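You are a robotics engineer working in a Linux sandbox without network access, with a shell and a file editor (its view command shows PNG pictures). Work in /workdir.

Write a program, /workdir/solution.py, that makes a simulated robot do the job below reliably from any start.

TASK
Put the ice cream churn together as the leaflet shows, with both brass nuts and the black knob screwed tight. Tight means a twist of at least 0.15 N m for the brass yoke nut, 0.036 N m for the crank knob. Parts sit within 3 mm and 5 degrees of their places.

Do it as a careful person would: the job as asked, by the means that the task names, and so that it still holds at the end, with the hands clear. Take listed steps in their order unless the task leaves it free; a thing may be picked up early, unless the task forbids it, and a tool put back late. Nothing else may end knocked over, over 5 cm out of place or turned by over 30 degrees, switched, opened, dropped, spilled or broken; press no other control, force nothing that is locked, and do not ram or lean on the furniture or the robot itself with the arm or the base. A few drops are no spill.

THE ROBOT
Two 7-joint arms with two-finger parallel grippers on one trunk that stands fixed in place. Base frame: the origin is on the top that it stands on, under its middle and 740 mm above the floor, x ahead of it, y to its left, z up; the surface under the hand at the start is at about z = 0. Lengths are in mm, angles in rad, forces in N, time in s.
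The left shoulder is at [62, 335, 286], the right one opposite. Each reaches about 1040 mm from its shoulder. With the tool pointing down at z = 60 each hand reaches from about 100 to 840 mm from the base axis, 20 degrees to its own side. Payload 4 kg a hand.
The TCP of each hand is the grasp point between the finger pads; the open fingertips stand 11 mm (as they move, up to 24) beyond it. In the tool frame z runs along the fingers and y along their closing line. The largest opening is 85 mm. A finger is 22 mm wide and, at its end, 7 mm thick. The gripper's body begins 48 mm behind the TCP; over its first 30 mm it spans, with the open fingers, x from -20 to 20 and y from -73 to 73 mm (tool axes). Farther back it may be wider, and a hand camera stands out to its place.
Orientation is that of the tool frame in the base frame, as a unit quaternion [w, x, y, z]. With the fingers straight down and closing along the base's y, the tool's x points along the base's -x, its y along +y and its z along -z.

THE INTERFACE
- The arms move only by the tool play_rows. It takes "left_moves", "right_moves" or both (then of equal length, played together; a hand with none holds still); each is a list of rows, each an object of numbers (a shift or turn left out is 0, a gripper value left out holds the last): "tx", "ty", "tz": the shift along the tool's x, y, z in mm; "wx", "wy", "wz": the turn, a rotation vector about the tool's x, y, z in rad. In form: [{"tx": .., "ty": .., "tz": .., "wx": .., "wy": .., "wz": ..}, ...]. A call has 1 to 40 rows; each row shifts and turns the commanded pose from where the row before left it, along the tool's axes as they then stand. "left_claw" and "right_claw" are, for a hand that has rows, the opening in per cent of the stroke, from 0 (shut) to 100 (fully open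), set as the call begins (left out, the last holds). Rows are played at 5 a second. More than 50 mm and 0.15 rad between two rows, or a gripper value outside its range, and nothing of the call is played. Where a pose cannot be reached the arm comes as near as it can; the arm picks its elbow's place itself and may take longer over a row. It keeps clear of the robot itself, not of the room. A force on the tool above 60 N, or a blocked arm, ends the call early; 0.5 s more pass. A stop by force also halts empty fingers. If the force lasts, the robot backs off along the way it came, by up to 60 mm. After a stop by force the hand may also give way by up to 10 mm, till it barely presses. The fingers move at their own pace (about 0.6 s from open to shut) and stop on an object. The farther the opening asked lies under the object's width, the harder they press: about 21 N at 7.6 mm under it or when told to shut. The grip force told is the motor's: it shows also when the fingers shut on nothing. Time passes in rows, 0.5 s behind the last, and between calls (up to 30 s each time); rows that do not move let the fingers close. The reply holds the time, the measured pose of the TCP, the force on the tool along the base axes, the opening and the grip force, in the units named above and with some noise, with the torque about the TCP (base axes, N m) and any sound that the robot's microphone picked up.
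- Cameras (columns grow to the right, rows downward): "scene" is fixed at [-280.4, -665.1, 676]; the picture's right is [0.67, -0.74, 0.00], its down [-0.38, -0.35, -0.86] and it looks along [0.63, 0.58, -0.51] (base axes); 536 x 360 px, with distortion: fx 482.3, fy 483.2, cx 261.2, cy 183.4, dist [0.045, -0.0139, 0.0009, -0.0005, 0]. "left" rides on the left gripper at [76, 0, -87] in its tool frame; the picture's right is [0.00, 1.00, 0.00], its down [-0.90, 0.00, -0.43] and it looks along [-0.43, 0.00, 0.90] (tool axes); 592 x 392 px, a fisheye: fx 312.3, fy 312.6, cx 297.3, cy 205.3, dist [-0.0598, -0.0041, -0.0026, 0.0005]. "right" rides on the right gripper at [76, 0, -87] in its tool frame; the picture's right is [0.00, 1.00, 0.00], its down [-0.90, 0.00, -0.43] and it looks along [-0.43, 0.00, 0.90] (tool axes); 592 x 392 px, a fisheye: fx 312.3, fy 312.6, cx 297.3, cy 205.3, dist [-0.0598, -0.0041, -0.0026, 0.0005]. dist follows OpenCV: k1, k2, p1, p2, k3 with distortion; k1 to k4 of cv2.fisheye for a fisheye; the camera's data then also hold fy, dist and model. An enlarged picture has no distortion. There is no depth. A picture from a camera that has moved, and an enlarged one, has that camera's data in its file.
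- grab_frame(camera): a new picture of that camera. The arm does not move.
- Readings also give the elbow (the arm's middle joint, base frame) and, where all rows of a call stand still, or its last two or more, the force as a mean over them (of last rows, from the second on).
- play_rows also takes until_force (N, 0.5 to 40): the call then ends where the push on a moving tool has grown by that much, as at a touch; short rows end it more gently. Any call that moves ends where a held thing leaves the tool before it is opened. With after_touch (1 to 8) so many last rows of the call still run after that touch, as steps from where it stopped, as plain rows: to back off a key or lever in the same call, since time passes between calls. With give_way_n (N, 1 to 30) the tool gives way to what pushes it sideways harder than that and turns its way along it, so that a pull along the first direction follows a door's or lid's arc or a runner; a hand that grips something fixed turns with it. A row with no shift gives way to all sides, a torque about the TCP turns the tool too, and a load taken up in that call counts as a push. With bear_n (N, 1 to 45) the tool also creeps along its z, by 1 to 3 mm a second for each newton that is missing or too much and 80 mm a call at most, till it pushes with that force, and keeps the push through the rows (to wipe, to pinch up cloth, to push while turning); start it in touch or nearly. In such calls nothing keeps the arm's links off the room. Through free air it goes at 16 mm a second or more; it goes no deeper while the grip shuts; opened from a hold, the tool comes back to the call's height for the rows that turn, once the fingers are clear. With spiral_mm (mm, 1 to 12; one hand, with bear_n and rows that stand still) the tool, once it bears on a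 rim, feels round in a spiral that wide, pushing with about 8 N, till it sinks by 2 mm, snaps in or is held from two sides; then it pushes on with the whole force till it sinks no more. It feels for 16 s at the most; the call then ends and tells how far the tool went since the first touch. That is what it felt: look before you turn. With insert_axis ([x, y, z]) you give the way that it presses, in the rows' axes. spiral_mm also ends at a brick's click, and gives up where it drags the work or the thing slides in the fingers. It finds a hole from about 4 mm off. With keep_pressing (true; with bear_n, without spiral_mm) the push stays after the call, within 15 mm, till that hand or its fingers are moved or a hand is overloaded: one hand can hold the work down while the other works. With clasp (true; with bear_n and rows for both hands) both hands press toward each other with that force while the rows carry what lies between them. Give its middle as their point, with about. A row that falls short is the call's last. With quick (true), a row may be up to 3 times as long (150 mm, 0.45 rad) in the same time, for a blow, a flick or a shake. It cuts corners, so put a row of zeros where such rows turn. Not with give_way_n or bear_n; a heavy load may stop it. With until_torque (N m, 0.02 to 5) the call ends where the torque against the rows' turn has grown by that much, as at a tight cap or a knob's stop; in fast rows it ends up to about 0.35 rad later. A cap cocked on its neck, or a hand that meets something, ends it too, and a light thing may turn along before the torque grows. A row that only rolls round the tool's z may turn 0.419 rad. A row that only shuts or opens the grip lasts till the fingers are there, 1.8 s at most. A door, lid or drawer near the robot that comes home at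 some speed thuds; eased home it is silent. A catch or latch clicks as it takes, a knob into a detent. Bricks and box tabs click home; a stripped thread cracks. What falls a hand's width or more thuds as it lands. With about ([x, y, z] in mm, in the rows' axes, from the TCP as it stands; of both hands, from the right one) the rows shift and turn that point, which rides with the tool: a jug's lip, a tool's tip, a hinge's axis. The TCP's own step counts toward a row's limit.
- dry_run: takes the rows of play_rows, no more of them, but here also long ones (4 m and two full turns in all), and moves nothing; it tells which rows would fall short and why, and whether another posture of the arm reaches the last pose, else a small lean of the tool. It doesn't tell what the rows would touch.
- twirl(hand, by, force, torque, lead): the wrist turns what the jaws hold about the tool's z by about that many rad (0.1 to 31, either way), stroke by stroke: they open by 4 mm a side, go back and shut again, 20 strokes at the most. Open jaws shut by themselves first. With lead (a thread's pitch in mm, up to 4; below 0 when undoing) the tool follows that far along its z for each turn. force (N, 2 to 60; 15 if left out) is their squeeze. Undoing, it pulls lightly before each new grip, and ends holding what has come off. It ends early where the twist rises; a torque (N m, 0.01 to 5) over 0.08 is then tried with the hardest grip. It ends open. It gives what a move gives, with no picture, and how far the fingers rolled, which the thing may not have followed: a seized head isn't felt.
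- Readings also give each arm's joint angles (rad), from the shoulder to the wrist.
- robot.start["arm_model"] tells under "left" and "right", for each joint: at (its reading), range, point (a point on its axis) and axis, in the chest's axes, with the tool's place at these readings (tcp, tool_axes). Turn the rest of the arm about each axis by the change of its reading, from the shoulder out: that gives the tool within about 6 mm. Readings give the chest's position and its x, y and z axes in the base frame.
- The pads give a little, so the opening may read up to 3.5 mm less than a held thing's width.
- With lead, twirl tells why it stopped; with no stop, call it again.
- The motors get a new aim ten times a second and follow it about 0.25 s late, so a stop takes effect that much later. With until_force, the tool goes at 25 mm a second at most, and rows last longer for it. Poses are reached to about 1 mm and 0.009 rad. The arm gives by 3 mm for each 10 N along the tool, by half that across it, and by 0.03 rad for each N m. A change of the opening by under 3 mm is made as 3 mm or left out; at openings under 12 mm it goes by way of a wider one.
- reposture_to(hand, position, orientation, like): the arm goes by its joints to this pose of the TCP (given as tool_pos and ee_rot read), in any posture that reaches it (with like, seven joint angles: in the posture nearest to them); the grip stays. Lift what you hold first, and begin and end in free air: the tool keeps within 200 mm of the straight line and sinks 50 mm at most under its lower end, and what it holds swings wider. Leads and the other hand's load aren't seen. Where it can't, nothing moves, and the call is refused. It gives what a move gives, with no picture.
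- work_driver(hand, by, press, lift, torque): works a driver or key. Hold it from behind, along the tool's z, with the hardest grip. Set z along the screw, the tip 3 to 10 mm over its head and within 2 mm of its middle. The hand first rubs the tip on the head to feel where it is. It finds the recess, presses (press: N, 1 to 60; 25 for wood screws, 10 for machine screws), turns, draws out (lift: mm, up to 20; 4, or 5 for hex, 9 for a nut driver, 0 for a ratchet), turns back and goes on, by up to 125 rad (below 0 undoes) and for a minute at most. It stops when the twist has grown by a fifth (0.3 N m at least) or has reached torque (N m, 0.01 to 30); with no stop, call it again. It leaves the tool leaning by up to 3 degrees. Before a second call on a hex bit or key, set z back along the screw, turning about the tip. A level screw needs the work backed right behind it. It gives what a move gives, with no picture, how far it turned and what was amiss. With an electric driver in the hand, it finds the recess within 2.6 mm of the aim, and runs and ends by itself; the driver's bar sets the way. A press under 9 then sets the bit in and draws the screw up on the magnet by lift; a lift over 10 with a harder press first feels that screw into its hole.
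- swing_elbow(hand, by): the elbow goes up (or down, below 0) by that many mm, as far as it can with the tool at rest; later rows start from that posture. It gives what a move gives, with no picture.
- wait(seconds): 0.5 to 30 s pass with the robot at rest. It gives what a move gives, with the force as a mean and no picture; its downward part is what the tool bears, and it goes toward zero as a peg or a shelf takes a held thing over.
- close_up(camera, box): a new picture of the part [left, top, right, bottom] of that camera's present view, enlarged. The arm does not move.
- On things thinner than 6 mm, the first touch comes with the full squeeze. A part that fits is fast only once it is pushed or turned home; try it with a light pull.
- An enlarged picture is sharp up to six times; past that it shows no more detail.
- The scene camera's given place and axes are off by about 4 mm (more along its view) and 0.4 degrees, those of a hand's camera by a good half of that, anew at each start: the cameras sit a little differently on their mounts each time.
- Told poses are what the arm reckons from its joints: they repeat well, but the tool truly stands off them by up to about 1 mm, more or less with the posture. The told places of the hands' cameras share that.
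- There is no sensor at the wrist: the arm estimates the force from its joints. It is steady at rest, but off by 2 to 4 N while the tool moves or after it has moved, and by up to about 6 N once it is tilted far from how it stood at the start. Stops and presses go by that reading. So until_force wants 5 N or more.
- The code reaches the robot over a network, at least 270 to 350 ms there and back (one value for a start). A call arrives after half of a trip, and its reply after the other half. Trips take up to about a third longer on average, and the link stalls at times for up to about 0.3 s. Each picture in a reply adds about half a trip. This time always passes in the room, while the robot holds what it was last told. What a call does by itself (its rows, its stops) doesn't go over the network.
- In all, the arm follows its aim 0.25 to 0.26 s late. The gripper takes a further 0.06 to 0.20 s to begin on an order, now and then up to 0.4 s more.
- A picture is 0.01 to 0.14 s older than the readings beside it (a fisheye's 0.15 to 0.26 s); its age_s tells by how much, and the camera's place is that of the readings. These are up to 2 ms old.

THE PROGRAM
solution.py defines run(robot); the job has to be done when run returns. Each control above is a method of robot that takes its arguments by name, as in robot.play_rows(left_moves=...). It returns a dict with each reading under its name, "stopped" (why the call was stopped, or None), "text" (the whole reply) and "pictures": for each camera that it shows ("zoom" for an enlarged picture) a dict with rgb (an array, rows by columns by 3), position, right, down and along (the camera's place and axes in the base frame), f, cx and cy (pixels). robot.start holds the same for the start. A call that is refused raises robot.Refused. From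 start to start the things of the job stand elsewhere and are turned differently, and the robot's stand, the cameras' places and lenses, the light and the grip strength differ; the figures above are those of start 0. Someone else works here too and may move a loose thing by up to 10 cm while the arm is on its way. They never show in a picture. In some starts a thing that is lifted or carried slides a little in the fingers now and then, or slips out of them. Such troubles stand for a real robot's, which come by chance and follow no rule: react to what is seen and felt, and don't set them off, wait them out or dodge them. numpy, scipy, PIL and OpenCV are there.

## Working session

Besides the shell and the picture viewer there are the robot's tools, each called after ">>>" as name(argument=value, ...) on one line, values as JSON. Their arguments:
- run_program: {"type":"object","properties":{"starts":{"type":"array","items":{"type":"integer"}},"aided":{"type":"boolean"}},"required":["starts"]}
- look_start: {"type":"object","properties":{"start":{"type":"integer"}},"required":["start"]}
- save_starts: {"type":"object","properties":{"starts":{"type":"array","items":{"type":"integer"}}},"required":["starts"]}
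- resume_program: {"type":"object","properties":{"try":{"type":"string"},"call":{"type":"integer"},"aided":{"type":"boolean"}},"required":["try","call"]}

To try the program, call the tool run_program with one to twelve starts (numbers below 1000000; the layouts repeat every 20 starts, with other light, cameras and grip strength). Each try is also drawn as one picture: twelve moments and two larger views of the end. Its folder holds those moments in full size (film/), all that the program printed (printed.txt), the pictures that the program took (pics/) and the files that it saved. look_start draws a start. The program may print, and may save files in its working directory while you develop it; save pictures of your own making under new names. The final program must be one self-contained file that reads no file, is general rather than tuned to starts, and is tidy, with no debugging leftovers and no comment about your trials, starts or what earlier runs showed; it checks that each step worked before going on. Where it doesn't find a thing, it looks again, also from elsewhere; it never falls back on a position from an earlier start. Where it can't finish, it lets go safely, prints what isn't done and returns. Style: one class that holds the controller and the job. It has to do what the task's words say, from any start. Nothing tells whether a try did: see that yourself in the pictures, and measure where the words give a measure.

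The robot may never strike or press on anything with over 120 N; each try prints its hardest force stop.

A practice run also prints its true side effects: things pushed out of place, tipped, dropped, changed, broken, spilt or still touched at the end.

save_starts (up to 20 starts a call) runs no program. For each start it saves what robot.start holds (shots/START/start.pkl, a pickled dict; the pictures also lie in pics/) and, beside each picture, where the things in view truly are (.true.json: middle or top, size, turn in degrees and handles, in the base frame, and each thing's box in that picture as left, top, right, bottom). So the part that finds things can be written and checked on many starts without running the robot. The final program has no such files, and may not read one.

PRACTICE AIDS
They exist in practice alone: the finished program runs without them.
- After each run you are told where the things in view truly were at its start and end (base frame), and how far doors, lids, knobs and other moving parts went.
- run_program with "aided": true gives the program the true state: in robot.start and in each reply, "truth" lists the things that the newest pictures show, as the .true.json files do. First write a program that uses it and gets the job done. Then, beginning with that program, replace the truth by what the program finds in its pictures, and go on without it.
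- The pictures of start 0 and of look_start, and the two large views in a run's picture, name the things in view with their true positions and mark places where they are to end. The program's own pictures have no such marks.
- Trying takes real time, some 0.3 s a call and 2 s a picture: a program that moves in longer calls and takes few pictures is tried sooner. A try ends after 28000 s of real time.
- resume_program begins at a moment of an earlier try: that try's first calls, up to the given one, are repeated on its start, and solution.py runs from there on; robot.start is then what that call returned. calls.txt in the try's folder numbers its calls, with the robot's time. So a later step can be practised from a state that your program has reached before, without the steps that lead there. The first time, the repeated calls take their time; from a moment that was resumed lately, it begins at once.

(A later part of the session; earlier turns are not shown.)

```bash
cd /workdir; cat src/a_geom.py src/c_fit.py src/d_arm.py
```

```text
"""Puts the ice cream churn together: can, dasher, cover, yoke, nuts, crank, knob.

Every part is known by its shape. The hand cameras find it by matching that shape's edges, on the
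table, in the fingers and on the churn. Poses are 4 x 4 matrices, in mm and rad.
"""
import heapq
from functools import cache
from itertools import product
from types import SimpleNamespace as Record

import cv2
import numpy as np
from scipy.ndimage import maximum_filter
from scipy.spatial import ConvexHull, cKDTree
from scipy.spatial.transform import Rotation

HANDS = ("left", "right")
X, Y, Z = np.eye(3)
DEG = np.pi / 180


# ---------------------------------------------------------------- poses

def shift(x, y=None, z=None):
    pose = np.eye(4)
    pose[:3, 3] = x if y is None else (x, y, z)
    return pose


def turn(vector, about=(0, 0, 0)):
    pose = np.eye(4)
    pose[:3, :3] = Rotation.from_rotvec(vector).as_matrix()
    pose[:3, 3] = about - pose[:3, :3] @ about
    return pose


def frame(x, y, z, origin):
    pose = np.eye(4)
    pose[:3] = np.c_[x, y, z, origin]
    return pose


def inverse(pose):
    back = np.eye(4)
    back[:3, :3] = pose[:3, :3].T
    back[:3, 3] = -pose[:3, :3].T @ pose[:3, 3]
    return back


def apply(pose, points):
    return np.asarray(points, float) @ pose[:3, :3].T + pose[:3, 3]


def rotvec(pose):
    return Rotation.from_matrix(pose[:3, :3]).as_rotvec()


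def norm(vectors):
    return np.linalg.norm(vectors, axis=-1)


def unit(vectors):
    return vectors / (norm(vectors)[..., None] + 1e-12)


def wrap(angle, period=2 * np.pi):
    return (angle + period / 2) % period - period / 2


def heading(pose):
    return np.arctan2(pose[1, 0], pose[0, 0])


def lean(pose):
    return np.arccos(np.clip(pose[2, 2], -1, 1))


def angle_between(a, b):
    return np.arccos(np.clip((np.sum(a[:3, :3] * b[:3, :3]) - 1) / 2, -1, 1))


def swing_between(a, b):
    """The least turn that takes one direction into another, as a rotation vector."""
    return unit(np.cross(a, b)) * np.arctan2(norm(np.cross(a, b)), a @ b)


def compass(angle):
    return np.array([np.cos(angle), np.sin(angle), 0.0])


def upright(origin, yaw=0.0):
    return shift(origin) @ turn(Z * yaw)


def pointing_down(origin, yaw=0.0, pitch=0.0):
    """A tool pose: at yaw 0 the camera is on the robot's side; pitch raises the camera."""
    return upright(origin, yaw) @ turn(Y * (np.pi + pitch))


# ---------------------------------------------------------------- shapes

def solid(corners, creases=True, seen=True):
    """The convex hull of corners, with its edges as rows: two ends, two face normals, sharpness."""
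    corners = np.asarray(corners, float)
    hull = ConvexHull(corners)
    faces = hull.equations
    edges = []
    for face, others in enumerate(hull.neighbors if seen else ()):
        for k, other in enumerate(others):
            flat = faces[face, :3] @ faces[other, :3]
            if other > face and flat < 0.99999:
                ends = corners[np.delete(hull.simplices[face], k)].ravel()
                edges.append([*ends, *faces[face, :3], *faces[other, :3], creases and flat < 0.85])
    return Record(edges=edges, planes=np.unique(faces.round(4), axis=0),
                  triangles=corners[hull.simplices])


def block(xs, ys, zs, **options):
    return solid(list(product(xs, ys, zs)), **options)


def circle(radius, z, x=0.0, sides=40):
    angles = np.arange(sides) * 2 * np.pi / sides
    radius = radius / np.cos(np.pi / sides)
    return np.c_[x + radius * np.cos(angles), radius * np.sin(angles), np.full(sides, float(z))]


def lathe(profile, x=0.0, sides=40, **options):
    return solid(np.vstack([circle(r, z, x, sides) for r, z in profile]), **options)


def mark(corners, normal=Z):
    """A closed line on a face, such as the mouth of a hole."""
    corners = np.asarray(corners, float)
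    edges = [[*a, *b, *normal, *normal, True] for a, b in zip(corners, np.roll(corners, -1, 0))]
    return Record(edges=edges, planes=None, triangles=np.zeros((0, 3, 3)))


def square(half, z):
    return [(half, half, z), (-half, half, z), (-half, -half, z), (half, -half, z)]


def shape(pieces, spacing=2.0, grain=5.0):
    """Joins solids and marks: samples along their edges, and a cloud of points on their faces."""
    edges = np.array([edge for piece in pieces for edge in piece.edges], float).reshape(-1, 13)
    spans = edges[:, 3:6] - edges[:, :3]
    counts = np.ceil(norm(spans) / spacing).astype(int)
    row = np.repeat(np.arange(len(edges)), counts)
    along = (np.arange(len(row)) - np.repeat(np.cumsum(counts) - counts, counts) + 0.5) / counts[row]
    solids = [piece for piece in pieces if piece.planes is not None]
    triangles = np.vstack([piece.triangles for piece in solids])
    cloud = []
    for triangle in triangles:
        n = int(np.ceil(norm(triangle - np.roll(triangle, 1, 0)).max() / grain))
        i, j = np.triu_indices(n + 1)
        cloud.append(np.c_[i, j - i, n - j] @ triangle / n)
    cloud = np.vstack(cloud)
    cloud = cloud[np.unique(np.floor(cloud / grain), axis=0, return_index=True)[1]]
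    corners = np.unique(triangles.reshape(-1, 3), axis=0)
    centre = (corners.min(0) + corners.max(0)) / 2
    return Record(points=edges[row, :3] + along[:, None] * spans[row], tangents=unit(spans)[row],
                  normals=edges[row, 6:12].reshape(-1, 2, 3), sharp=edges[row, 12] > 0,
                  lengths=(norm(spans) / counts)[row], solids=[bounded(piece) for piece in solids],
                  cloud=cloud, corners=corners, centre=centre, radius=norm(corners - centre).max())


def bounded(piece):
    corners = piece.triangles.reshape(-1, 3)
    centre = (corners.min(0) + corners.max(0)) / 2
    return Record(planes=piece.planes, corners=np.unique(corners, axis=0), centre=centre,
                  radius=norm(corners - centre).max())


def hidden(solids, points, eye, margin):
    """Which points are hidden from the eye by the solids, each grown by margin."""
    rays = eye - points
    ways = unit(rays)
    result = np.zeros(len(points), bool)
    for body in solids:
        near = norm(np.cross(body.centre - points, ways)) < body.radius + abs(margin)
        near = np.flatnonzero(near & ~result)
        if len(near):
            outside = points[near] @ body.planes[:, :3].T + body.planes[:, 3] - margin
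            rate = rays[near] @ body.planes[:, :3].T + 1e-9
            reach = -outside / rate
            enter = np.where(rate < 0, reach, 0).max(1)
            leave = np.where(rate > 0, reach, 1).min(1)
            result[near] = np.maximum(enter, 0) < np.minimum(leave, 1)
    return result


def fingertip(opening):
    """How far the fingertips stand beyond the TCP."""
    return 23.6 - 57.2 + np.sqrt(57.2 ** 2 - (opening / 2 - 5.3) ** 2)


def hand_boxes(opening):
    """The hand as boxes (low corner, high corner) in the tool frame; y is mirrored. Pads first."""
    half, tip = opening / 2, fingertip(opening)
    return np.array([
        [(-11, half, tip - 38), (11, half + 7.5, tip)],
        [(-8, half + 7, tip - 40), (8, half + 14.5, tip - 6.5)],
        [(-18, half + 1, tip - 60), (18, half + 17, tip - 36.5)],
        [(-15, half + 10, tip - 70), (15, half + 35, tip - 43)],
        [(-20, 0, -96), (20, 62 + 0.16 * opening, -48)],
        [(-40, 0, -300), (40, 42, -92)],
        [(40, 0, -126), (100, 16, -84)],
        [(-54, 0, -122), (-40, 16, -84)],
        [(40, 0, -170), (74, 49, -142)],
        [(-60, 0, -370), (60, 65, -260)]], float)


# ---------------------------------------------------------------- pictures

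def project(view, points):
    """Pixels of points given in the base frame."""
    x, y, z = ((points - view.pose[:3, 3]) @ view.pose[:3, :3]).T
    if view.fisheye is None:
        scale = 1 / np.maximum(z, 1.0)
    else:
        radius = np.hypot(x, y) + 1e-9
        angle = np.arctan2(radius, z)
        bent = np.minimum(angle, 1.2) ** 2
        scale = angle * np.polyval([*view.fisheye[::-1], 1], bent) / radius
    return np.stack([x * scale, y * scale], -1) * view.focal + view.middle


def sample(image, pixels):
    pixels = pixels.astype(np.float32)
    return cv2.remap(image, pixels[..., 0], pixels[..., 1], cv2.INTER_LINEAR,
                     borderMode=cv2.BORDER_REPLICATE)


def in_picture(view, pixels, border=6):
    rows, columns = view.image.shape[:2]
    inside = (pixels > border).all(-1) & (pixels < (columns - border, rows - border)).all(-1)
    if view.fisheye is not None:
        inside &= norm(pixels - view.middle) < 0.92 * view.focal[0]
    return inside


# ---------------------------------------------------------------- fitting a shape to pictures

def visible_edges(body, pose, view, blockers=()):
    """Indices of the edge samples of a shape at this pose that the view should show."""
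    eye = apply(inverse(pose), view.pose[:3, 3])
    front = np.einsum("nkj,nj->nk", body.normals, eye - body.points) > 0
    index = np.flatnonzero((front[:, 0] != front[:, 1]) | (body.sharp & front[:, 0]))
    index = index[in_picture(view, project(view, apply(pose, body.points[index])))]
    index = index[~hidden(body.solids, body.points[index], eye, -0.15)]
    for other, where, margin in (*blockers, *view.blockers):
        back = inverse(where)
        points = apply(back @ pose, body.points[index])
        index = index[~hidden(other.solids, points, apply(back, view.pose[:3, 3]), margin)]
    return index


def match_edges(body, pose, view, index, reach):
    """For each edge sample, the picture's best edge within about reach mm across it.

    Gives the sample, the direction in which it should move, by how much, how clear the edge is
    (0 to 1), and the size of a pixel there.
    """
    points = apply(pose, body.points[index])
    pixels = project(view, points)
    slopes = np.stack([project(view, points + 0.1 * axis) - pixels for axis in (X, Y, Z)], -1) / 0.1
    along = np.einsum("nij,nj->ni", slopes, body.tangents[index] @ pose[:3, :3].T)
    across = unit(along)[:, ::-1] * (1, -1)
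    ways = np.einsum("ni,nij->nj", across, slopes)
    pixel = 1 / norm(ways)
    spread = np.maximum(reach / pixel, 1.2)
    steps = np.arange(-(half := int(min(2.5 * spread.max(), 60)) + 2), half + 1)
    grid = pixels[:, None] + steps[:, None] * across[:, None]
    aside = 1.5 * unit(along)[:, None]
    before, middle, after = (sample(view.image, grid + k * aside) for k in (-1, 0, 1))
    rise = norm(np.gradient(before + middle + after, axis=1)) / 3
    sideways = norm(after - before) / 3
    clear = rise ** 2 / (rise ** 2 + 4 * sideways ** 2 + view.noise ** 2)
    peak = (rise >= np.roll(rise, 1, 1)) & (rise > np.roll(rise, -1, 1))
    peak[:, [0, -1]] = False
    merit = peak * clear * rise ** 0.3 * np.exp(-0.5 * (steps / spread[:, None]) ** 2)
    best = np.clip(merit.argmax(1), 1, len(steps) - 2)
    row = np.arange(len(index))
    a, b, c = (rise[row, best + k] for k in (-1, 0, 1))
    offset = steps[best] + np.clip((a - c) / (2 * (a - 2 * b + c) - 1e-6), -0.5, 0.5)
    return Record(points=points, ways=unit(ways), gap=offset * pixel, pixel=pixel,
                  clear=clear[row, best] * peak[row, best],
                  length=body.lengths[index] * norm(along) * pixel)


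def edge_terms(found, centre, reach):
    """Least-squares rows of matched edges for a turn about centre and a shift, with weights."""
    rows = np.c_[np.cross(found.points - centre, found.ways), found.ways]
    slack = np.maximum(reach, 1.2 * found.pixel)
    weights = found.clear * found.length / (1 + (found.gap / slack) ** 2) ** 2
    return rows, weights * 12 / (found.length.sum() + 20) / (0.4 * slack) ** 2


def agreement(body, pose, views, blockers=(), slack=0.3):
    """The share of the shape's visible edges that the views show, and their length in mm."""
    shown = total = 0.0
    for view in views:
        index = visible_edges(body, pose, view, blockers)
        if len(index):
            found = match_edges(body, pose, view, index, slack)
            close = np.exp(-0.5 * (found.gap / np.maximum(slack, found.pixel)) ** 2)
            shown += found.length @ (found.clear * close)
            total += found.length.sum()
    return shown / (total + 20), total


def fit(body, start, views, doubt, blockers=(), reaches=(3, 2, 1.2, 0.7, 0.4, 0.25), prior=None):
    """Refines a pose. doubt: how far it may be from the prior, as turns and shifts (6) or as the
    inverse of their covariance (6 x 6), in the base frame about the shape's middle."""
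    pose, prior = start, start if prior is None else prior
    stiffness = np.diag(np.asarray(doubt, float) ** -2) if np.ndim(doubt) == 1 else doubt
    for k, reach in enumerate(reaches):
        if k % 2 == 0:
            seen = [(view, visible_edges(body, pose, view, blockers)) for view in views]
        for _ in range(2):
            centre = apply(pose, body.centre)
            away = np.r_[rotvec(pose @ inverse(prior)), centre - apply(prior, body.centre)]
            matrix, vector = stiffness.copy(), -stiffness @ away
            for view, index in seen:
                if len(index):
                    found = match_edges(body, pose, view, index, reach)
                    rows, weights = edge_terms(found, centre, reach)
                    matrix += rows.T * weights @ rows
                    vector += rows.T * weights @ found.gap
            step = np.linalg.solve(matrix, vector)
            pose = shift(step[3:]) @ turn(step[:3], centre) @ pose
    return pose


def best_fit(body, starts, views, doubt, blockers):
    """The pose that fits best, refined from each of the starts, and its agreement."""
    poses = [fit(body, start, views, doubt, blockers) for start in starts]
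    scores = [agreement(body, pose, views, blockers)[0] for pose in poses]
    return poses[np.argmax(scores)], max(scores)


def doubt_about(axes, doubts, centre):
    """For fit: doubts given as turns about and shifts along the axes of a pose."""
    back = axes[:3, :3].T
    lever = np.cross(axes[:3, 3] - centre, np.eye(3))
    change = np.block([[back, np.zeros((3, 3))], [back @ lever, back]])
    return change.T / np.square(doubts) @ change


def contrast(view, points, blockers):
    """How uneven the picture is at the points; 0 if most of them are hidden."""
    count = len(points)
    for body, pose, margin in (*blockers, *view.blockers):
        back = inverse(pose)
        points = points[~hidden(body.solids, apply(back, points), apply(back, view.pose[:3, 3]), margin + 4)]
    if len(points) < count / 2:
        return 0.0
    shades = sample(view.image, project(view, points)[None]).mean(-1)
    return shades.std() / shades.mean()


def make_view(picture, pose, blockers=()):
    """A picture prepared for matching, taken from the camera pose given."""
    raw = picture["rgb"].astype(np.float32)
    image = cv2.GaussianBlur(raw, (0, 0), 0.9)
    grain = np.median(norm(np.gradient(image[::3], axis=1)[:, ::3]))
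    fisheye = picture["dist"] if picture.get("model") == "fisheye" else None
    return Record(image=image, pose=pose, fisheye=fisheye, noise=float(np.clip(2.0 * grain, 1.5, 4)),
                  focal=np.array([picture["f"], picture.get("fy", picture["f"])]),
                  middle=np.array([picture["cx"], picture["cy"]]), blockers=list(blockers))


def told_pose(picture):
    axes = np.c_[picture["right"], picture["down"], picture["along"]]
    return frame(*Rotation.from_matrix(axes).as_matrix().T, picture["position"])


def calibrate(body, start, views):
    """Finds how a camera truly sits on its mount, and the pose of a thing that stands on the table,
    from views of that thing from all round."""
    pose, offset = start, np.eye(4)
    stiffness = np.diag(np.array([1e-3, 1e-3, 0.1, 10, 10, 0.1, 0.004, 0.004, 0.004, 2, 2, 3]) ** -2)
    for reach in (4, 4, 3, 3, 2, 2, 1.2, 1.2, 0.7, 0.7, 0.5, 0.4, 0.4):
        away = np.r_[rotvec(pose @ inverse(start)), pose[:3, 3] - start[:3, 3], rotvec(offset), offset[:3, 3]]
        matrix, vector = stiffness.copy(), -stiffness @ away
        for view in views:
            view.pose = view.told @ offset
            found = match_edges(body, pose, view, visible_edges(body, pose, view), reach)
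            rows, weights = edge_terms(found, pose[:3, 3], reach)
            axes, eye = view.pose[:3, :3], view.pose[:3, 3]
            rows = np.c_[rows, -np.cross(found.points - eye, found.ways) @ axes, -found.ways @ axes]
            matrix += 4 * rows.T * weights @ rows
            vector += 4 * rows.T * weights @ found.gap
        step = np.linalg.solve(matrix, vector)
        pose = shift(step[3:6]) @ turn(step[:3], pose[:3, 3]) @ pose
        offset = offset @ shift(step[9:]) @ turn(step[6:9])
    for view in views:
        view.pose = view.told @ offset
    return pose, offset


# ---------------------------------------------------------------- the arms

def arm_layout(model, chest):
    """Shoulder, link lengths, joint senses and limits, from the arm's model stretched upright."""
    points = np.array([*model["point"], model["tcp"]], float)
    axes = np.array(model["axis"], float)
    for joint, angle in enumerate(model["at"]):
        back = turn(-angle * axes[joint], points[joint])
        points[joint + 1:] = apply(back, points[joint + 1:])
        axes[joint + 1:] = axes[joint + 1:] @ back[:3, :3].T
    limits = np.array(model["range"])[:, 1]
    limits[:6:2] = np.minimum(limits[:6:2], 2.4)    # more roll than this leads into dead ends
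    return Record(shoulder=np.r_[points[0, :2], points[1, 2]] + chest, links=np.diff(points[1::2, 2]),
                  senses=np.sign(axes[:, 1] + axes[:, 2]), limits=limits)


def euler_angles(matrices):
    """Both sets of z-y-z angles of rotation matrices."""
    first = np.arctan2(matrices[..., 1, 2], matrices[..., 0, 2])
    second = np.arccos(np.clip(matrices[..., 2, 2], -1, 1))
    third = np.arctan2(matrices[..., 2, 1], -matrices[..., 2, 0])
    return wrap(np.stack([np.stack([first, second, third], -1),
                          np.stack([first + np.pi, -second, third + np.pi], -1)], -2))


def postures(arm, poses):
    """Joint angles (pose, posture, joint) that reach the poses with the elbow up, and the room that
    each posture leaves to the limits, in rad."""
    poses = np.asarray(poses)[:, None]
    upper, fore, hand = arm.links
    line = poses[..., :3, 3] - hand * poses[..., :3, 2] - arm.shoulder
    span, line = norm(line)[..., None], unit(line)
    near = np.minimum((upper ** 2 - fore ** 2 + span ** 2) / (2 * span), upper - 0.01)
    up = unit(Z - line * line[..., 2:])
    out = np.cross(up, line) * np.sign(arm.shoulder[1])
    swing = np.arange(-30, 61, 15)[:, None] * DEG
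    elbow = near * line + np.sqrt(upper ** 2 - near ** 2) * (np.cos(swing) * up + np.sin(swing) * out)
    first, second = unit(elbow), unit(span * line - elbow)
    hinge = unit(np.cross(first, second))
    shoulder, forearm = (np.stack([np.cross(hinge, link), hinge, link], -1) for link in (first, second))
    bend = np.arccos(np.clip((first * second).sum(-1), -1, 1))[..., None]
    inner = euler_angles(shoulder)
    outer = euler_angles(forearm.swapaxes(-1, -2) @ poses[..., :3, :3] * (-1, -1, 1))
    joints = np.concatenate([np.concatenate([inner[..., i, :], bend, outer[..., j, :]], -1)
                             for i, j in product((0, 1), (0, 1))], 1) * arm.senses
    room = (arm.limits - np.abs(joints)).min(-1)
    return joints, np.minimum(room, (upper + fore - 8 - span[..., 0]) / 120)


def between(start, goal, step=45, angle=0.14, long_way=False):
    """Poses from start (left out) to goal along a straight line, swinging and rolling evenly."""
    swing = swing_between(start[:3, 2], goal[:3, 2])
    roll = heading(inverse(turn(swing) @ start) @ goal)
    roll -= long_way * np.copysign(2 * np.pi, roll)
    line = goal[:3, 3] - start[:3, 3]
    count = int(max(1, np.ceil(norm(line) / step), np.ceil(np.hypot(norm(swing), roll) / angle)))
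    return [shift(line * part) @ turn(swing * part, start[:3, 3]) @ start @ turn(Z * roll * part)
            for part in np.arange(1, count + 1) / count]


def rows_through(poses):
    """The rows that lead from the first pose through the others."""
    steps = (inverse(a) @ b for a, b in zip(poses, poses[1:]))
    return [dict(zip(("tx", "ty", "tz", "wx", "wy", "wz"), map(float, (*step[:3, 3], *rotvec(step)))))
            for step in steps]


def box_gaps(boxes, tool, columns):
    """For each box of a hand, the gap to the nearest of the points (3 x n); below 0 if one is inside."""
    back = inverse(tool).astype(np.float32)
    x, y, z = back[:3, :3] @ columns + back[:3, 3:]
    near = (np.abs(x - 20) < 115) & (np.abs(y) < 115) & (np.abs(z + 170) < 235)
    low = np.where(boxes[:, 0] == 0, (0, -99, 0), boxes[:, 0])
    gaps = [np.maximum(low[:, k, None] - values, values - boxes[:, 1, k, None])
            for k, values in enumerate((x[near], np.abs(y[near]), z[near]))]
    return np.maximum(np.maximum(gaps[0], gaps[1]), gaps[2]).min(1, initial=100)
```

```bash
cd /workdir; cat src/b_parts.py src/e_plan.py; cat dev/inst.py dev/lg.sh dev/sub.py dev/build.sh
```

```text
# ---------------------------------------------------------------- the things

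STUD_X, STUD_TOP, LUG_TOP = 88.1, 144.0, 124.0
FOOT, BAR_TOP, YOKE_TOP = 5.5, 26.6, 35.0
DASHER_TOP, CRANK_REACH, BOARD_TOP = 165.0, 56.1, 9.0
BOARDS, NUTS = ("first board", "second board"), ("first nut", "second nut")


def pail_shape():
    pieces = [mark(circle(radius, z, sides=60))
              for radius, z in ((74.1, 122), (65, 122), (40.1, 33.6), (36.9, 33.6), (63.7, 0))]
    for k in range(20):
        pieces.append(solid([(radius * np.cos(angle), radius * np.sin(angle), z)
                             for angle in np.array([k - 0.02, k + 1.02]) * np.pi / 10
                             for radius, z in ((73.6, 122), (66.5, 122), (63.7, 0), (54, 0))], seen=False))
    pieces.append(lathe([(55, 0), (55, 13.5)], sides=16, seen=False))
    for side in (-1, 1):
        pieces += [block((side * 70.3, side * 100.9), (-12.8, 12.8), (109, LUG_TOP), creases=False),
                   lathe([(3, LUG_TOP), (3, 143), (2, STUD_TOP)], side * STUD_X, 24, creases=False)]
    return shape(pieces, 3.0)


def stud_shape():
    return shape([lathe([(3, LUG_TOP + FOOT), (3, 143), (2, STUD_TOP)], sides=24, creases=False)], 0.7)


def robot_shape(shoulders):
    """The robot's trunk and the arms' pillars, which hand and load have to keep clear of."""
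    pieces = [lathe([(50, 0), (50, 70)], sides=12), block((-118, 86), (-34, 34), (70, 104)),
              solid(np.vstack([circle(20, 100, sides=12), circle(28, 600, -135, 12)]))]
    pieces += [solid(np.vstack([circle(58, z, sides=12) for z in (0, height + 60)]) + (x, y, 0))
               for x, y, height in shoulders]
    return shape(pieces, 500, 15)


def can_shape():
    return shape([lathe([(27.5, 0), (29, 1.5), (29, 108)]), mark(circle(27, 108))], 2.5)


def shaft_pieces(start):
    return [lathe([(4.45, start), (4.45, 140.6), (3.5, 141.6)], sides=24, creases=False),
            block((-2.9, 2.9), (-2.9, 2.9), (141.6, 153.2)),
            lathe([(2.5, 153.2), (2.5, 164), (1.6, DASHER_TOP)], sides=24, creases=False)]


def dasher_shape():
    pieces = shaft_pieces(0)
    for side in (-1, 1):
        bars = [((side * 18.1, side * 24.65), (-1.8, 1.8), (2.3, 84.9))]
        bars += [((side * 4, side * 18.1), (-1.4, 1.4), z) for z in ((0, 6.6), (38.5, 45.8), (77.7, 84.5))]
        for out, across, z in bars:
            pieces += [block(out, across, z, creases=False), block(across, out, z, creases=False)]
    return shape(pieces, 1.2, 4.0)


def cover_shape():
    return shape([lathe([(23.5, 0), (25.7, 3), (25.7, 5.9)], creases=False),
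                  lathe([(29.6, 5.9), (29.6, 8.9), (12, 12.9)]), lathe([(12, 12.9), (12, 24)]),
                  mark(circle(5.25, 24, sides=24)), mark(circle(5.25, 0, sides=24), -Z)], 2.0, 3.0)


def yoke_shape():
    pieces = [lathe([(25.85, 20.9), (25.85, 31.8), (10, YOKE_TOP)], creases=False),
              mark(circle(5.05, YOKE_TOP, sides=24))]
    for side in (-1, 1):
        pieces += [block((side * 69.9, side * 101), (-14, 14), (0, FOOT)),
                   block((side * 63.3, side * 69.9), (-14, 14), (0, 24.6), creases=False),
                   block((side * 15, side * 69.6), (-14, 14), (19, BAR_TOP)),
                   mark(circle(3.95, FOOT, side * STUD_X, 24))]
    return shape(pieces, 2.5, 4.0)


def nut_shape():
    return shape([lathe([(12, 4.4), (13.7, 6.3), (13.7, 14.2), (12, 17)], creases=False),
                  lathe([(7.4, 0), (7.4, 4.4)], sides=24), mark(circle(12, 17)),
                  mark(circle(3.35, 17, sides=24)), mark(circle(3.35, 0, sides=24), -Z)], 1.5, 3.0)


def crank_shape():
    handle = [(5.5, 6.9), (8.9, 14.4), (10.3, 32.3), (7.45, 40.8), (6.2, 42)]
    return shape([lathe([(11.7, 0), (11.7, 12.2)]), block((10, 66), (-5.4, 5.4), (0, 6.9)),
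                  lathe(handle, CRANK_REACH, 24, creases=False),
                  mark(square(3.17, 12.2)), mark(square(3.17, 0), -Z)], 1.5, 3.0)


def knob_shape():
    head = [(11.6, 15), (12.8, 16.6), (12.8, 24.5), (11.7, 26.4), (6, 29)]
    return shape([lathe([(8.8, 0), (8.8, 15)], sides=32), lathe(head, sides=32, creases=False),
                  mark(circle(2.8, 0, sides=24), -Z)], 1.5, 3.0)


def board_shape():
    return shape([block((-110, 110), (-100, 100), (0, BOARD_TOP))], 6.0, 6.0)


def leaflet_shape():
    slope = np.array([0.5, 0, 0.866])
    face = np.cross(Y, -slope)
    pieces = [solid([s * slope + y * Y + x * X for s in (0, 305) for y in (-210, 210) for x in (0, 4)]),
              block((4, 193), (-210, 210), (0, 4), seen=False),
              solid([(x, y, z) for x, z in ((20, 0), (150, 0), (150, 240)) for y in (-150, 150)], seen=False)]
    for low, high, width in ((4, 93, 203), (93, 182, 101.5), (182, 271, 101.5), (93, 271, 203), (4, 271, 0.1)):
        corners = ((low, -width), (low, width), (high, width), (high, -width))
        pieces.append(mark([s * slope + y * Y + 0.3 * face for s, y in corners], face))
    return shape(pieces, 8.0, 8.0)


def rounded(half_x, half_y, radius, z):
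    ring = circle(radius, z, sides=28) @ turn(Z * np.pi / 28)[:3, :3]
    return ring + np.sign(ring) * (half_x - radius, half_y - radius, 0)


def basket_shape():
    laundry = np.vstack([rounded(90, 75, 40, 45), rounded(50, 45, 40, 110)])
    return shape([solid(np.vstack([rounded(117, 97, 24, 0), rounded(122.5, 102.5, 28, 45)])),
                  mark(rounded(119, 99, 25, 45)), solid(laundry, seen=False)], 6.0, 5.0)


def thing(body, period, rests=((0, 0),), grips=(), colour=None):
    """period: the turn after which it looks the same, 0 if round. rests: its tilts and rolls on
    the table. grips: where the fingers may hold it. Angles in degrees."""
    poses = []
    for (tilt, roll), ground in product(rests, (0, BOARD_TOP) if grips else (0,)):
        poses.append(resting(body, turn(Y * tilt * DEG) @ turn(Z * roll * DEG), ground))
    return Record(body=body, period=period * DEG, rests=poses, grips=grips, colour=colour,
                  pose=None, ruled_out=[])


def grip(width, low, high, x=0.0, ways=None, last=True):
    """A round stretch from low to high along a part's z. ways: the closing directions allowed,
    if not all. last: whether the part can be mounted in this grip."""
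    return Record(width=width, low=low, high=high, x=x, ways=ways, last=last)


def resting(body, pose, ground=0.0):
    """The pose shifted so that the shape's middle is over the origin and its foot on the ground."""
    middle = apply(pose, body.centre)
    return shift(-middle[0], -middle[1], ground - apply(pose, body.corners)[:, 2].min()) @ pose


def catalogue():
    """All things on the table, in the order in which they are looked for."""
    leaning = ((0, 0), (90, 45), (90, 0), (40, 0), (40, 45), (60, 0), (60, 45))
    askew = [(15, roll) for roll in range(0, 360, 60)]
    things = {"pail": thing(pail_shape(), 180), "leaflet": thing(leaflet_shape(), 360),
              "basket": thing(basket_shape(), 180)}
    things.update({name: thing(board_shape(), 180) for name in BOARDS})
    things.update(
        yoke=thing(yoke_shape(), 180, ((0, 0), (180, 0), (65, 90), (14, 90)),
                   [grip(49.5, 20.9, 31.8, ways=(90, 270))]),
        can=thing(can_shape(), 0, ((0, 0), (90, 0)), [grip(58, 76, 108), grip(58, 4, 76, last=False)]),
        dasher=thing(dasher_shape(), 90, leaning, [
            grip(8.9, 120, 141), grip(8.9, 98, 120, last=False),
            grip(49.3, 10, 80, ways=(0, 90, 180, 270), last=False),
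            grip(37.4, 10, 80, ways=(45, 135, 225, 315), last=False)]),
        cover=thing(cover_shape(), 0, ((0, 0), (180, 0), (14, 0), (139, 0)), [grip(24, 12.9, 24)]),
        crank=thing(crank_shape(), 360, ((0, 0), (90, 90), (90, -90), *askew),
                    [grip(23.6, 0, 12.2, ways=(90, 270)), grip(20, 16, 36, CRANK_REACH, last=False)]),
        knob=thing(knob_shape(), 0, ((0, 0), (180, 0), (78, 0), (98, 0)), [grip(25.6, 16.6, 24.5)], "black"))
    for name in NUTS:
        things[name] = thing(nut_shape(), 0, ((0, 0), (180, 0), (40, 0), (90, 0)), [grip(27.2, 6.3, 14.2)], "brass")
    return things

# ---------------------------------------------------------------- room for the hand, and grips

BOX_SLACK = np.array([1.5, 1.5, 2.5, 3, 6, 8, 8, 8, 8, 12])
SPARE, RUN_UP, CEILING, WIDE_OPEN = 16.0, 35.0, 222.0, 85.0


@cache
def hand_corners(opening):
    """The corners of the hand's boxes, box by box."""
    corners = np.array([list(product(*box.T)) for box in hand_boxes(opening)])
    return np.concatenate([corners, corners * (1, -1, 1)], 1)


def hand_shape(boxes, grain=500):
    return shape([block(box[:, 0], side * box[:, 1], box[:, 2], creases=False)
                  for box in boxes for side in (-1, 1)], 500, grain)


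def ground(boards, points, margin=2.0):
    """The height of the table, or of a board, under the points."""
    on_board = np.zeros(points.shape[:-1], bool)
    for pose in boards:
        on_board |= (np.abs(apply(inverse(pose), points)[..., :2]) < np.array([110, 100]) + margin).all(-1)
    return on_board * BOARD_TOP


def clearance(scene, tool, opening, load=None):
    """The room in mm that a hand and its load (points in the tool frame) have to spare."""
    corners = apply(tool, hand_corners(opening))
    if ((corners[..., 2] - ground(scene.boards, corners)).min(1) < BOX_SLACK).any():
        return -10.0
    room = (box_gaps(hand_boxes(opening), tool, scene.columns) - BOX_SLACK).min()
    if load is not None and room > -1:
        room = min(room, scene.tree.query(apply(tool, load), distance_upper_bound=40)[0].min() - 3)
    return min(room, 30.0)


def lowest(tool, opening, load=None):
    low = apply(tool, hand_corners(opening))[..., 2].min()
    return low if load is None else min(low, apply(tool, load)[:, 2].min())


def raised(tool, level, opening, load, way=Z):
    return shift(way * max(0, level - lowest(tool, opening, load))) @ tool


def ways_out(scene, tool, opening, load):
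    """The room above a pose, and paths from it to travelling height: the freest straight one and,
    for a leaning tool, one that straightens it."""
    ways = [Z] + [Z + 0.35 * compass(angle) for angle in np.arange(8) * np.pi / 4]
    if tool[2, 2] < -0.6:
        ways.insert(1, tool[:3, 2] / tool[2, 2])
    heights = np.arange(12, max(13, CEILING + 10 - lowest(tool, opening, load)), 22)
    room, way = -np.inf, Z
    for other in ways:
        if room <= 2:
            gap = min(clearance(scene, shift(other * height) @ tool, opening, load) for height in heights)
            if gap > room + 1.5:
                room, way = gap, other
    paths = [[tool, raised(tool, CEILING, opening, load, way)]]
    for height in heights[1:] if tool[2, 2] > -0.98 else ():
        bend = shift(way * height) @ tool
        top = raised(turn(swing_between(tool[:3, 2], -Z), bend[:3, 3]) @ bend, CEILING, opening, load, way)
        if all(clearance(scene, pose, opening, load) > 3 for pose in between(bend, top, 20)):
            return room, [*paths, [tool, bend, top]]
    return room, paths


def way_across(scene, start, goal, opening, load, long_way):
    """The lowest free path between the tops of two ways out; None if there is none."""
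    for level in CEILING + np.arange(0, 200, 25):
        up, down = (raised(pose, level, opening, load) for pose in (start, goal))
        path = [up, *between(up, down, long_way=long_way)]
        if all(lowest(pose, opening, load) > CEILING - 5 and clearance(scene, pose, opening, load) > 3
               for pose in path[1:]):
            return path
    return None


def crowding(room):
    """What it costs to have only this much room."""
    return max(0.0, 1 - room / 8) ** 2 * 2 if room >= 0 else np.inf


def strain(arm, tools):
    """What it costs an arm to reach each of the poses."""
    room = postures(arm, tools)[1].max(1)
    return np.where(room > 0.05, 5 * np.maximum(0, 0.35 - room), np.inf)


def cheapest_first(options, further_cost):
    """Yields (cost, option) from such pairs by rising cost, with a further cost reckoned only as needed."""
    heap = [(cost, False, k, option) for k, (cost, option) in enumerate(options) if np.isfinite(cost)]
    heapq.heapify(heap)
    while heap:
        cost, complete, k, option = heapq.heappop(heap)
        if complete:
            yield cost, option
        elif np.isfinite(cost := cost + further_cost(option)):
            heapq.heappush(heap, (cost, True, k, option))


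def pad_places(site, pitch):
    """The ways to lay the pads on a grip at this pitch, best first: (cost, tool pose about the grip's axis)."""
    stretch = np.linspace(site.low, site.high, 40)
    length = site.high - site.low
    places = {}
    for height, bite in product(np.linspace(site.high, site.low, int(length / 10) + 3), (4, 6, 8, 10, 14, 20, 28)):
        aside, depth = np.sin(pitch) * (stretch - height), np.cos(pitch) * (stretch - height) + bite
        on_pad = (np.abs(aside) < 10) & (depth > 1) & (depth < 34)
        covered = on_pad.mean() * length
        if covered > 3.5 and (abs(pitch) > 0.6 or height - bite * np.cos(pitch) > 1.5):
            cost = 2 * max(0, 1 - covered / min(length, 18)) + abs(aside[on_pad].mean()) / 12
            tool = pointing_down((0, 0, height), 0, pitch) @ shift(0, 0, bite - fingertip(site.width))
            places[tuple(np.round(tool[:3, 3] / 1.5))] = (cost + max(0, 1 - depth[on_pad].mean() / 10) + bite / 200, tool)
    return sorted(places.values(), key=lambda place: place[0])


def fits_fingers(body, site, tool):
    """Whether the fingers can come round a part and shut on it, the tool's pose being in its frame."""
    trials = ((site.width + 4, 0), (site.width + SPARE / 2, 0), (site.width + SPARE / 2, RUN_UP / 2))
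    return all(box_gaps(hand_boxes(opening), tool @ shift(0, 0, -back), body.cloud.T).min() > 0.7
               for opening, back in trials)


def approaches(item):
    """The sides from which to take hold of a part where it lies, from above or aslant."""
    up = item.pose[2, :3]
    level = np.arctan2(up[0], -up[1])
    for site, pitch in product(item.grips, np.arange(-165, 166, 15) * DEG):
        places = pad_places(site, pitch)
        ways = level + np.arange(0, 360, 15) * DEG if site.ways is None else np.array(site.ways) * DEG
        for way in ways if places else ():
            spin = upright((site.x, 0, 0), way - np.pi / 2)
            tool = item.pose @ spin @ places[0][1]
            if tool[2, 2] < -0.4 and abs(tool[2, 1]) < 0.6:
                yield Record(site=site, pitch=pitch, spin=spin, places=places, tool=tool, grasp=None,
                             cost=0.6 * (1 + tool[2, 2]) + 3 * abs(tool[2, 1]))


def best_grasp(scene, item, approach):
    """The firmest grasp from this side that the part and its surroundings leave room for."""
    site, best = approach.site, Record(cost=np.inf)
    for (cost, place), spare in product(approach.places, (SPARE, SPARE / 2)):
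        cost, tool, room = cost + (spare < SPARE), item.pose @ approach.spin @ place, np.inf
        for opening, back in ((site.width, 0), (site.width + spare, 0), (site.width + spare, RUN_UP)):
            if cost + crowding(room) < best.cost:
                room = min(room, clearance(scene, tool @ shift(0, 0, -back), opening))
        if cost + crowding(room) < best.cost and fits_fingers(item.body, site, approach.spin @ place):
            best = Record(cost=cost + crowding(room), site=site, place=place, tool=approach.spin @ place,
                          opening=site.width + spare)
    return best


def set_down_poses(body, held):
    """How a part held at this pose in the tool frame can be stood on the table: (cost, its pose),
    upright or else on its side."""
    closing = unit(held[1, :3] * (1, 1, 0))
    for cost, angle in ((0, 0), (5, np.pi / 2), (5, -np.pi / 2)):
        pose = resting(body, turn(closing * angle))
        rise = -(pose @ inverse(held))[2, 2]
        if rise > -0.05 and (cost == 0 or rise > 0.4):
            yield cost + 2 * (1 - rise) ** 2, pose




# ======== dev instrumentation
import pickle, glob, time, traceback, os
np.set_printoptions(precision=1, suppress=True, linewidth=200)
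TN=dict(pail='ice cream pail',leaflet='churn leaflet',basket='ironing basket',yoke='churn yoke',can='cream can',dasher='ice cream dasher',cover='can cover',crank='ice cream crank',knob='crank knob')
TN.update({n:'brass yoke nut' for n in NUTS})
_LOG=open('log.txt','w'); _B=[None]; _T0=time.time(); _STOP=[None]
def log(*a):
    b=_B[0]; print(f"[{b.n} {b.state['clock']:.0f}s r{time.time()-_T0:.0f}]"+' '*b.depth,*a,file=_LOG,flush=True)
def ps(p):
    return 'None' if p is None else f"({p[0,3]:.1f},{p[1,3]:.1f},{p[2,3]:.1f} l{lean(p)/DEG:.1f} h{heading(p)/DEG:.0f})"
def _overlay(view,body,pose,bl):
    im=np.clip(view.image[:,:,::-1],0,255).astype(np.uint8).copy()
    idx=visible_edges(body,pose,view,bl)
    if len(idx):
        f=match_edges(body,pose,view,idx,0.3); ok=f.clear*np.exp(-.5*(f.gap/np.maximum(.3,f.pixel))**2)
        for (u,v),o in zip(project(view,f.points),ok):
            cv2.circle(im,(int(u*8),int(v*8)),9,(0,255,0) if o>.4 else (255,0,255),-1,cv2.LINE_AA,3)
    s=440/max(im.shape[:2]); im=cv2.resize(im[::-1,::-1],None,fx=s,fy=s,interpolation=cv2.INTER_AREA)
    return cv2.copyMakeBorder(im,0,440-im.shape[0],0,440-im.shape[1],0)
def snap(tag,body,pose,views,bl=()):
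    cv2.imwrite(f'o{_B[0].n:04d}_{tag.replace(" ","")}.jpg',np.hstack([_overlay(v,body,pose,bl) for v in views[:4]]),[1,80])
_agreement=agreement; _AG=[]
def agreement(body,pose,views,blockers=(),slack=0.3):
    r=_agreement(body,pose,views,blockers,slack); _AG.append((r[0],r[1],body,pose,views,blockers)); del _AG[:-80]; return r
_contrast=contrast
def contrast(v,p,b):
    r=_contrast(v,p,b); log('contrast %.3f'%r)
    if unit(v.pose[:3,3]-p.mean(0))[2]<.9: cv2.imwrite(f'o{_B[0].n:04d}_mouth.jpg',np.clip(v.image[::-1,::-1,::-1],0,255).astype(np.uint8))
    return r
_wl=with_lugs
def with_lugs(p,v):
    r=_wl(p,v)
    if r is not p: log('LUGS turned',ps(p),'->',ps(r),_B[0].err('pail',r))
    return r
_search=search
def search(volume,views,item,others,*a,**k):
    p,s=_search(volume,views,item,others,*a,**k); b=_B[0]; n=[n for n,t in b.things.items() if t is item][0]
    log('search',n,ps(p),'%.2f'%s,b.err(n,p)); return p,s
class Stop(Exception): pass
class Dev(ChurnBuilder):
    KEEP=('cameras','stud_sides','mounted','offered','load','holder','parked','surveys','n','step','truth','start0')
    def __init__(self,robot):
        _B[0]=self; self.n=0; self.depth=0; self.step=0; self.truth={}; self.skip=0; self.k=0; self.state=robot.start
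        if robot.start['clock']<0.3:
            self.start0=robot.start; ChurnBuilder.__init__(self,robot); self.eat(robot.start)
        else:
            key='%.2f_%.1f'%(robot.start['clock'],sum(robot.start['left_tool_pos'])+sum(robot.start['right_tool_pos']))
            fs=sorted(glob.glob('/workdir/runs/*/ck_*_%s.pkl'%key))
            if not fs:
                fs=sorted(glob.glob('/workdir/runs/*/ck_*_%.2f_*.pkl'%robot.start['clock']))
            d=pickle.load(open(fs[-1],'rb'))
            ChurnBuilder.__init__(self,Record(start=d['start0'])); self.robot=robot; self.state=robot.start
            for n,t in d.pop('things').items(): self.things[n].__dict__.update(t)
            self.__dict__.update(d); self.mounted=set(self.mounted); self.offered|=self.mounted; self.skip=self.step; log('resumed',fs[-1])
    def ck(self,tag):
        d={k:v for k,v in self.__dict__.items() if k in self.KEEP+EXTRA_KEEP}
        d['things']={n:{k:v for k,v in t.__dict__.items() if k not in('body','rests','grips','period','dark','colour')} for n,t in self.things.items()}
        d['cameras']={h:Record(**{**c.__dict__,'lens':Record(**{**c.lens.__dict__,'image':np.zeros(c.lens.image.shape,np.uint8)})}) for h,c in self.cameras.items()}
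        d['start0']={**self.start0,'pictures':{h:{**p,'rgb':p['rgb']*0} for h,p in self.start0['pictures'].items()}}
        if self.n==getattr(self,'ckn',-1) or self.last not in ('play_rows','wait','twirl','close_up'): return
        self.ckn=self.n
        key='%.2f_%.1f'%(self.state['clock'],sum(self.state['left_tool_pos'])+sum(self.state['right_tool_pos']))
        pickle.dump(d,open(f'ck_{self.n:04d}{tag.replace(" ","")}_{key}.pkl','wb'))
    last=None
    def eat(self,r):
        t=r.get('truth')
        if t:
            t=t['things'] if isinstance(t,dict) else t
            for x in t:
                if x['name']=='brass yoke nut':
                    self.truth.setdefault('nuts',[]); self.truth['nuts']=[y for y in self.truth['nuts'] if norm(np.subtract(y['centre'],x['centre']))>15][-3:]+[x]
                else:
                    o=self.truth.get(x['name'])
                    if o and 'centre' in x and 'centre' in o and norm(np.subtract(o['centre'],x['centre']))>4 and not(self.load and TN[self.load.name]==x['name']): log('TRUTH moved',x['name'],o['centre'],'->',x['centre'],'tilt',x.get('tilt'))
                    self.truth[x['name']]=x
    def err(self,n,p):
        if p is None or not self.truth: return ''
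        c=apply(p,self.things[n].body.centre)
        ts=self.truth.get('nuts',[]) if n in NUTS else [self.truth[TN[n]]] if TN.get(n) in self.truth else []
        if not ts: return ''
        t=min(ts,key=lambda t:norm(c-t['centre'])); return f"err{c-t['centre']} ttilt{t.get('tilt')} tyaw{t.get('yaw')}"
    def call(self,name,**a):
        try: r=ChurnBuilder.call(self,name,**a)
        except self.robot.Refused as e:
            self.n+=1; self.last=None; log('REFUSED',name,str(e)[:300]); raise
        self.n+=1; self.last=name; self.eat(r)
        if 'out of reach' in r.get('text','') and name!='dry_run': log('REACH',[l for l in r['text'].split('\n') if 'out of reach' in l])
        if r.get('stopped'): log('stopped',name,r['stopped'][:160],{k:v for k,v in a.items() if 'moves' not in k})
        if name=='dry_run' and 'would fall short' in r['text']: log('dry',r['text'][:260].replace('\n',' '))
        elif name=='twirl' or 'spiral_mm' in a: log(name,' | '.join(l for l in r['text'].split('\n') if not l.startswith(('left_','right_','chest','clock','truth','head pan','stops so')))[:400])
        elif 'sound' in r.get('text','') or 'heard' in r.get('text',''): log('SOUND',[l for l in r['text'].split('\n') if 'sound' in l or 'heard' in l])
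        return r
    def persist(self,step,*a,**k):
        self.k+=1
        if self.k<self.skip: return True
        self.step=self.k; self.ck('step'); 
        if STOP_AT and self.k>=STOP_AT: raise Stop
        log('STEP',self.k,step.__name__,a); return ChurnBuilder.persist(self,step,*a,**k)
def _wrap(name,before=None,after=None,ck=False):
    f=getattr(ChurnBuilder,name)
    def g(self,*a,**k):
        if ck: self.ck(name)
        if before: log(name,*before(self,*a,**k))
        self.depth+=1; del _AG[:]
        try: r=f(self,*a,**k)
        except RuntimeError as e:
            if not hasattr(e,'seen'):
                e.seen=1; log('!!',name,e)
                if _AG: x=max(_AG,key=lambda x:x[0]); log('   best agreement %.2f'%x[0]); snap('fail'+name,*x[2:])
            raise
        finally: self.depth-=1
        if after: log(name,'->',*after(self,r,*a,**k))
        return r
    g.__name__=name; setattr(Dev,name,g)
def _measured(s,r,n,views):
    snap('m'+n,s.things[n].body,r[0],views,s.others(n)); return n,ps(r[0]),'%.2f'%r[1],s.err(n,r[0])
def _inhand(s,r):
    x=max(_AG,key=lambda x:x[0]); l=s.load; p=s.tool(l.hand)@l.held; snap('h'+l.name,x[2],p,x[4],x[5])
    v=x[4][0]; pickle.dump(dict(view=Record(**{**v.__dict__,'image':v.image.astype(np.float16),'blockers':[]}),tool=s.tool(l.hand),opening=s.opening(l.hand),name=l.name,site=l.site,first=_AG[0][3],best=p,truth=s.truth,poses={n:t.pose for n,t in s.things.items()}),open(f'h{s.n:04d}.pkl','wb'))
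    return 'change %.1f score %.2f first %.2f'%(r,x[0],_AG[0][0]),ps(p),s.err(l.name,p),'w',s.opening(l.hand)
def _seat(s,r,n):
    best={}
    for x in _AG:
        if id(x[2]) not in best or x[0]>best[id(x[2])][0]: best[id(x[2])]=x
    for k,x in enumerate(best.values()): snap(f's{n}{k}',*x[2:])
    return ps(r[0]),r[1],[('%.2f'%x[0],ps(x[3])) for x in best.values()]
def _plan(s,r,*a):
    if r is None: return ('NO PLAN',)
    if not hasattr(r,'side') and not hasattr(r,'turn') and not r.then: return (r.hand[0],)
    return r.hand,ps(r.goal),*((f'pitch {r.side.pitch/DEG:.0f} direct {r.direct} open {r.opening:.0f} w {r.grasp.site.width}',) if hasattr(r,'side') else ())
_nm=lambda s,*a,**k:[x for x in a if isinstance(x,(str,int,float))]
for _n in ('set_up','survey','set_down','spin_down','tighten_nut','tighten_knob','set_crank','clear_hands'): _wrap(_n,_nm)
for _n in ('locate','insert'): _wrap(_n,_nm,ck=True)
_wrap('pick',_nm,lambda s,r,n:(r,'w',s.opening(s.load.hand),'ag %.2f'%_AG[-1][0] if _AG else ''))
_wrap('measure',None,_measured); _wrap('look_in_hand',None,_inhand); _wrap('sight_seat',None,_seat)
_wrap('in_place',None,lambda s,r,n:(n,r,ps(inverse(s.things['pail'].pose)@s.things[n].pose)))
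_wrap('take_stock',None,lambda s,r,*a:('gone',r))
_wrap('reposture',lambda s,h,g,l:(h,np.round(s.state[h+'_joint angles'],1),'like',l),lambda s,r,h,*a:(r,np.round(s.state[h+'_joint angles'],1)))
_st=ChurnBuilder.still_there
def _still(self,n,views):
    del _AG[:]; r=_st(self,n,views)
    if _AG and (not r or _AG[-1][0]<.42): log('still_there',n,r,'%.2f %.0fmm'%_AG[-1][:2]); snap('t'+n,*_AG[-1][2:])
    return r
Dev.still_there=_still
_fp=ChurnBuilder.follow_pail
def _follow(self,start,views):
    old=self.things['pail'].pose; t0=time.process_time(); r=_fp(self,start,views); p=self.things['pail'].pose
    if not r or old is None or norm(p[:3,3]-old[:3,3])+90*abs(heading(p@inverse(old)))>2: log('follow_pail',r,ps(old),'->',ps(p),'%.2f'%_AG[-1][0],self.err('pail',p),len(views),'t%.1f'%(time.process_time()-t0))
    return r
Dev.follow_pail=_follow
_rf=ChurnBuilder.reach_first
def _reach(self,*a):
    r=_rf(self,*a); t=_plan(self,r)
    if len(t)>1 or r is None: log('reach',*t,r and np.round(self.state[r.hand+'_joint angles'],1))
    elif abs(self.state[r.hand+'_joint angles'][0])>2 or abs(self.state[r.hand+'_joint angles'][2])>2: log('wound',r.hand,np.round(self.state[r.hand+'_joint angles'],1))
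    return r
Dev.reach_first=_reach
_lg=ChurnBuilder.let_go
def _letgo(self,hand,opening):
    if self.carries(hand): log('let_go',self.load.name,ps(self.tool(hand)@self.load.held),'F',self.state[hand+'_wrist_force'])
    _lg(self,hand,opening)
Dev.let_go=_letgo
_print=print
def print(*a,**k):
    if 'file' in k: _print(*a,**k)
    else:
        log('PRINT',*a)
        if not a[0].startswith('Done'): _print(*a)
EXTRA_KEEP=(); STOP_AT=0
def run(robot):
    b=Dev(robot)
    try: b.build()
    except Stop: pass
    except Exception: log(traceback.format_exc()); _print(traceback.format_exc()[-600:])
    _print('calls',b.n,'clock',b.state['clock'],'real %.0f'%(time.time()-_T0))
#!/bin/bash
# compact log view: lg.sh run [from-call [to-call]]
awk -v a=${2:-0} -v b=${3:-99999} '{n=substr($1,2)+0} n>=a && n<=b' /workdir/runs/$1/log.txt | grep -v "PRINT Done\|stopped twirl\|in_place.*False (-\?[0-9][0-9][0-9]\|stopped play_rows.*as much as was asked\|stopped play_rows.*it sank" | sed -e 's/ r[0-9]*\]/]/; s/ hand would fall short: row [0-9, ]*/ /; s/ (1 is at the shoulder)//; s/play_rows .* joints allow[^|]*| /spiral /; s/the commanded pose.*//; s/ ttilt/ t/; s/ tyaw/ y/' | cut -c1-${W:-170}
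def sub(p,a,b,n=1):
    p='/workdir/src/'+p if '/' not in p else p
    s=open(p).read(); assert s.count(a)>=1,(p,a)
    assert n==0 or s.count(a)==1,('multiple',p,a)
    open(p,'w').write(s.replace(a,b))
def between_(p,a,b,new):
    "replace from start of a up to start of b"
    p='/workdir/src/'+p if '/' not in p else p
    s=open(p).read(); assert s.count(a)==1,(s.count(a),a); i=s.index(a); j=s.index(b,i+1) if b else len(s)
    open(p,'w').write(s[:i]+new+s[j:])
#!/bin/bash
cd /workdir; cat src/*.py "$@" > solution.py; python3 -m py_compile solution.py && wc -l solution.py
```

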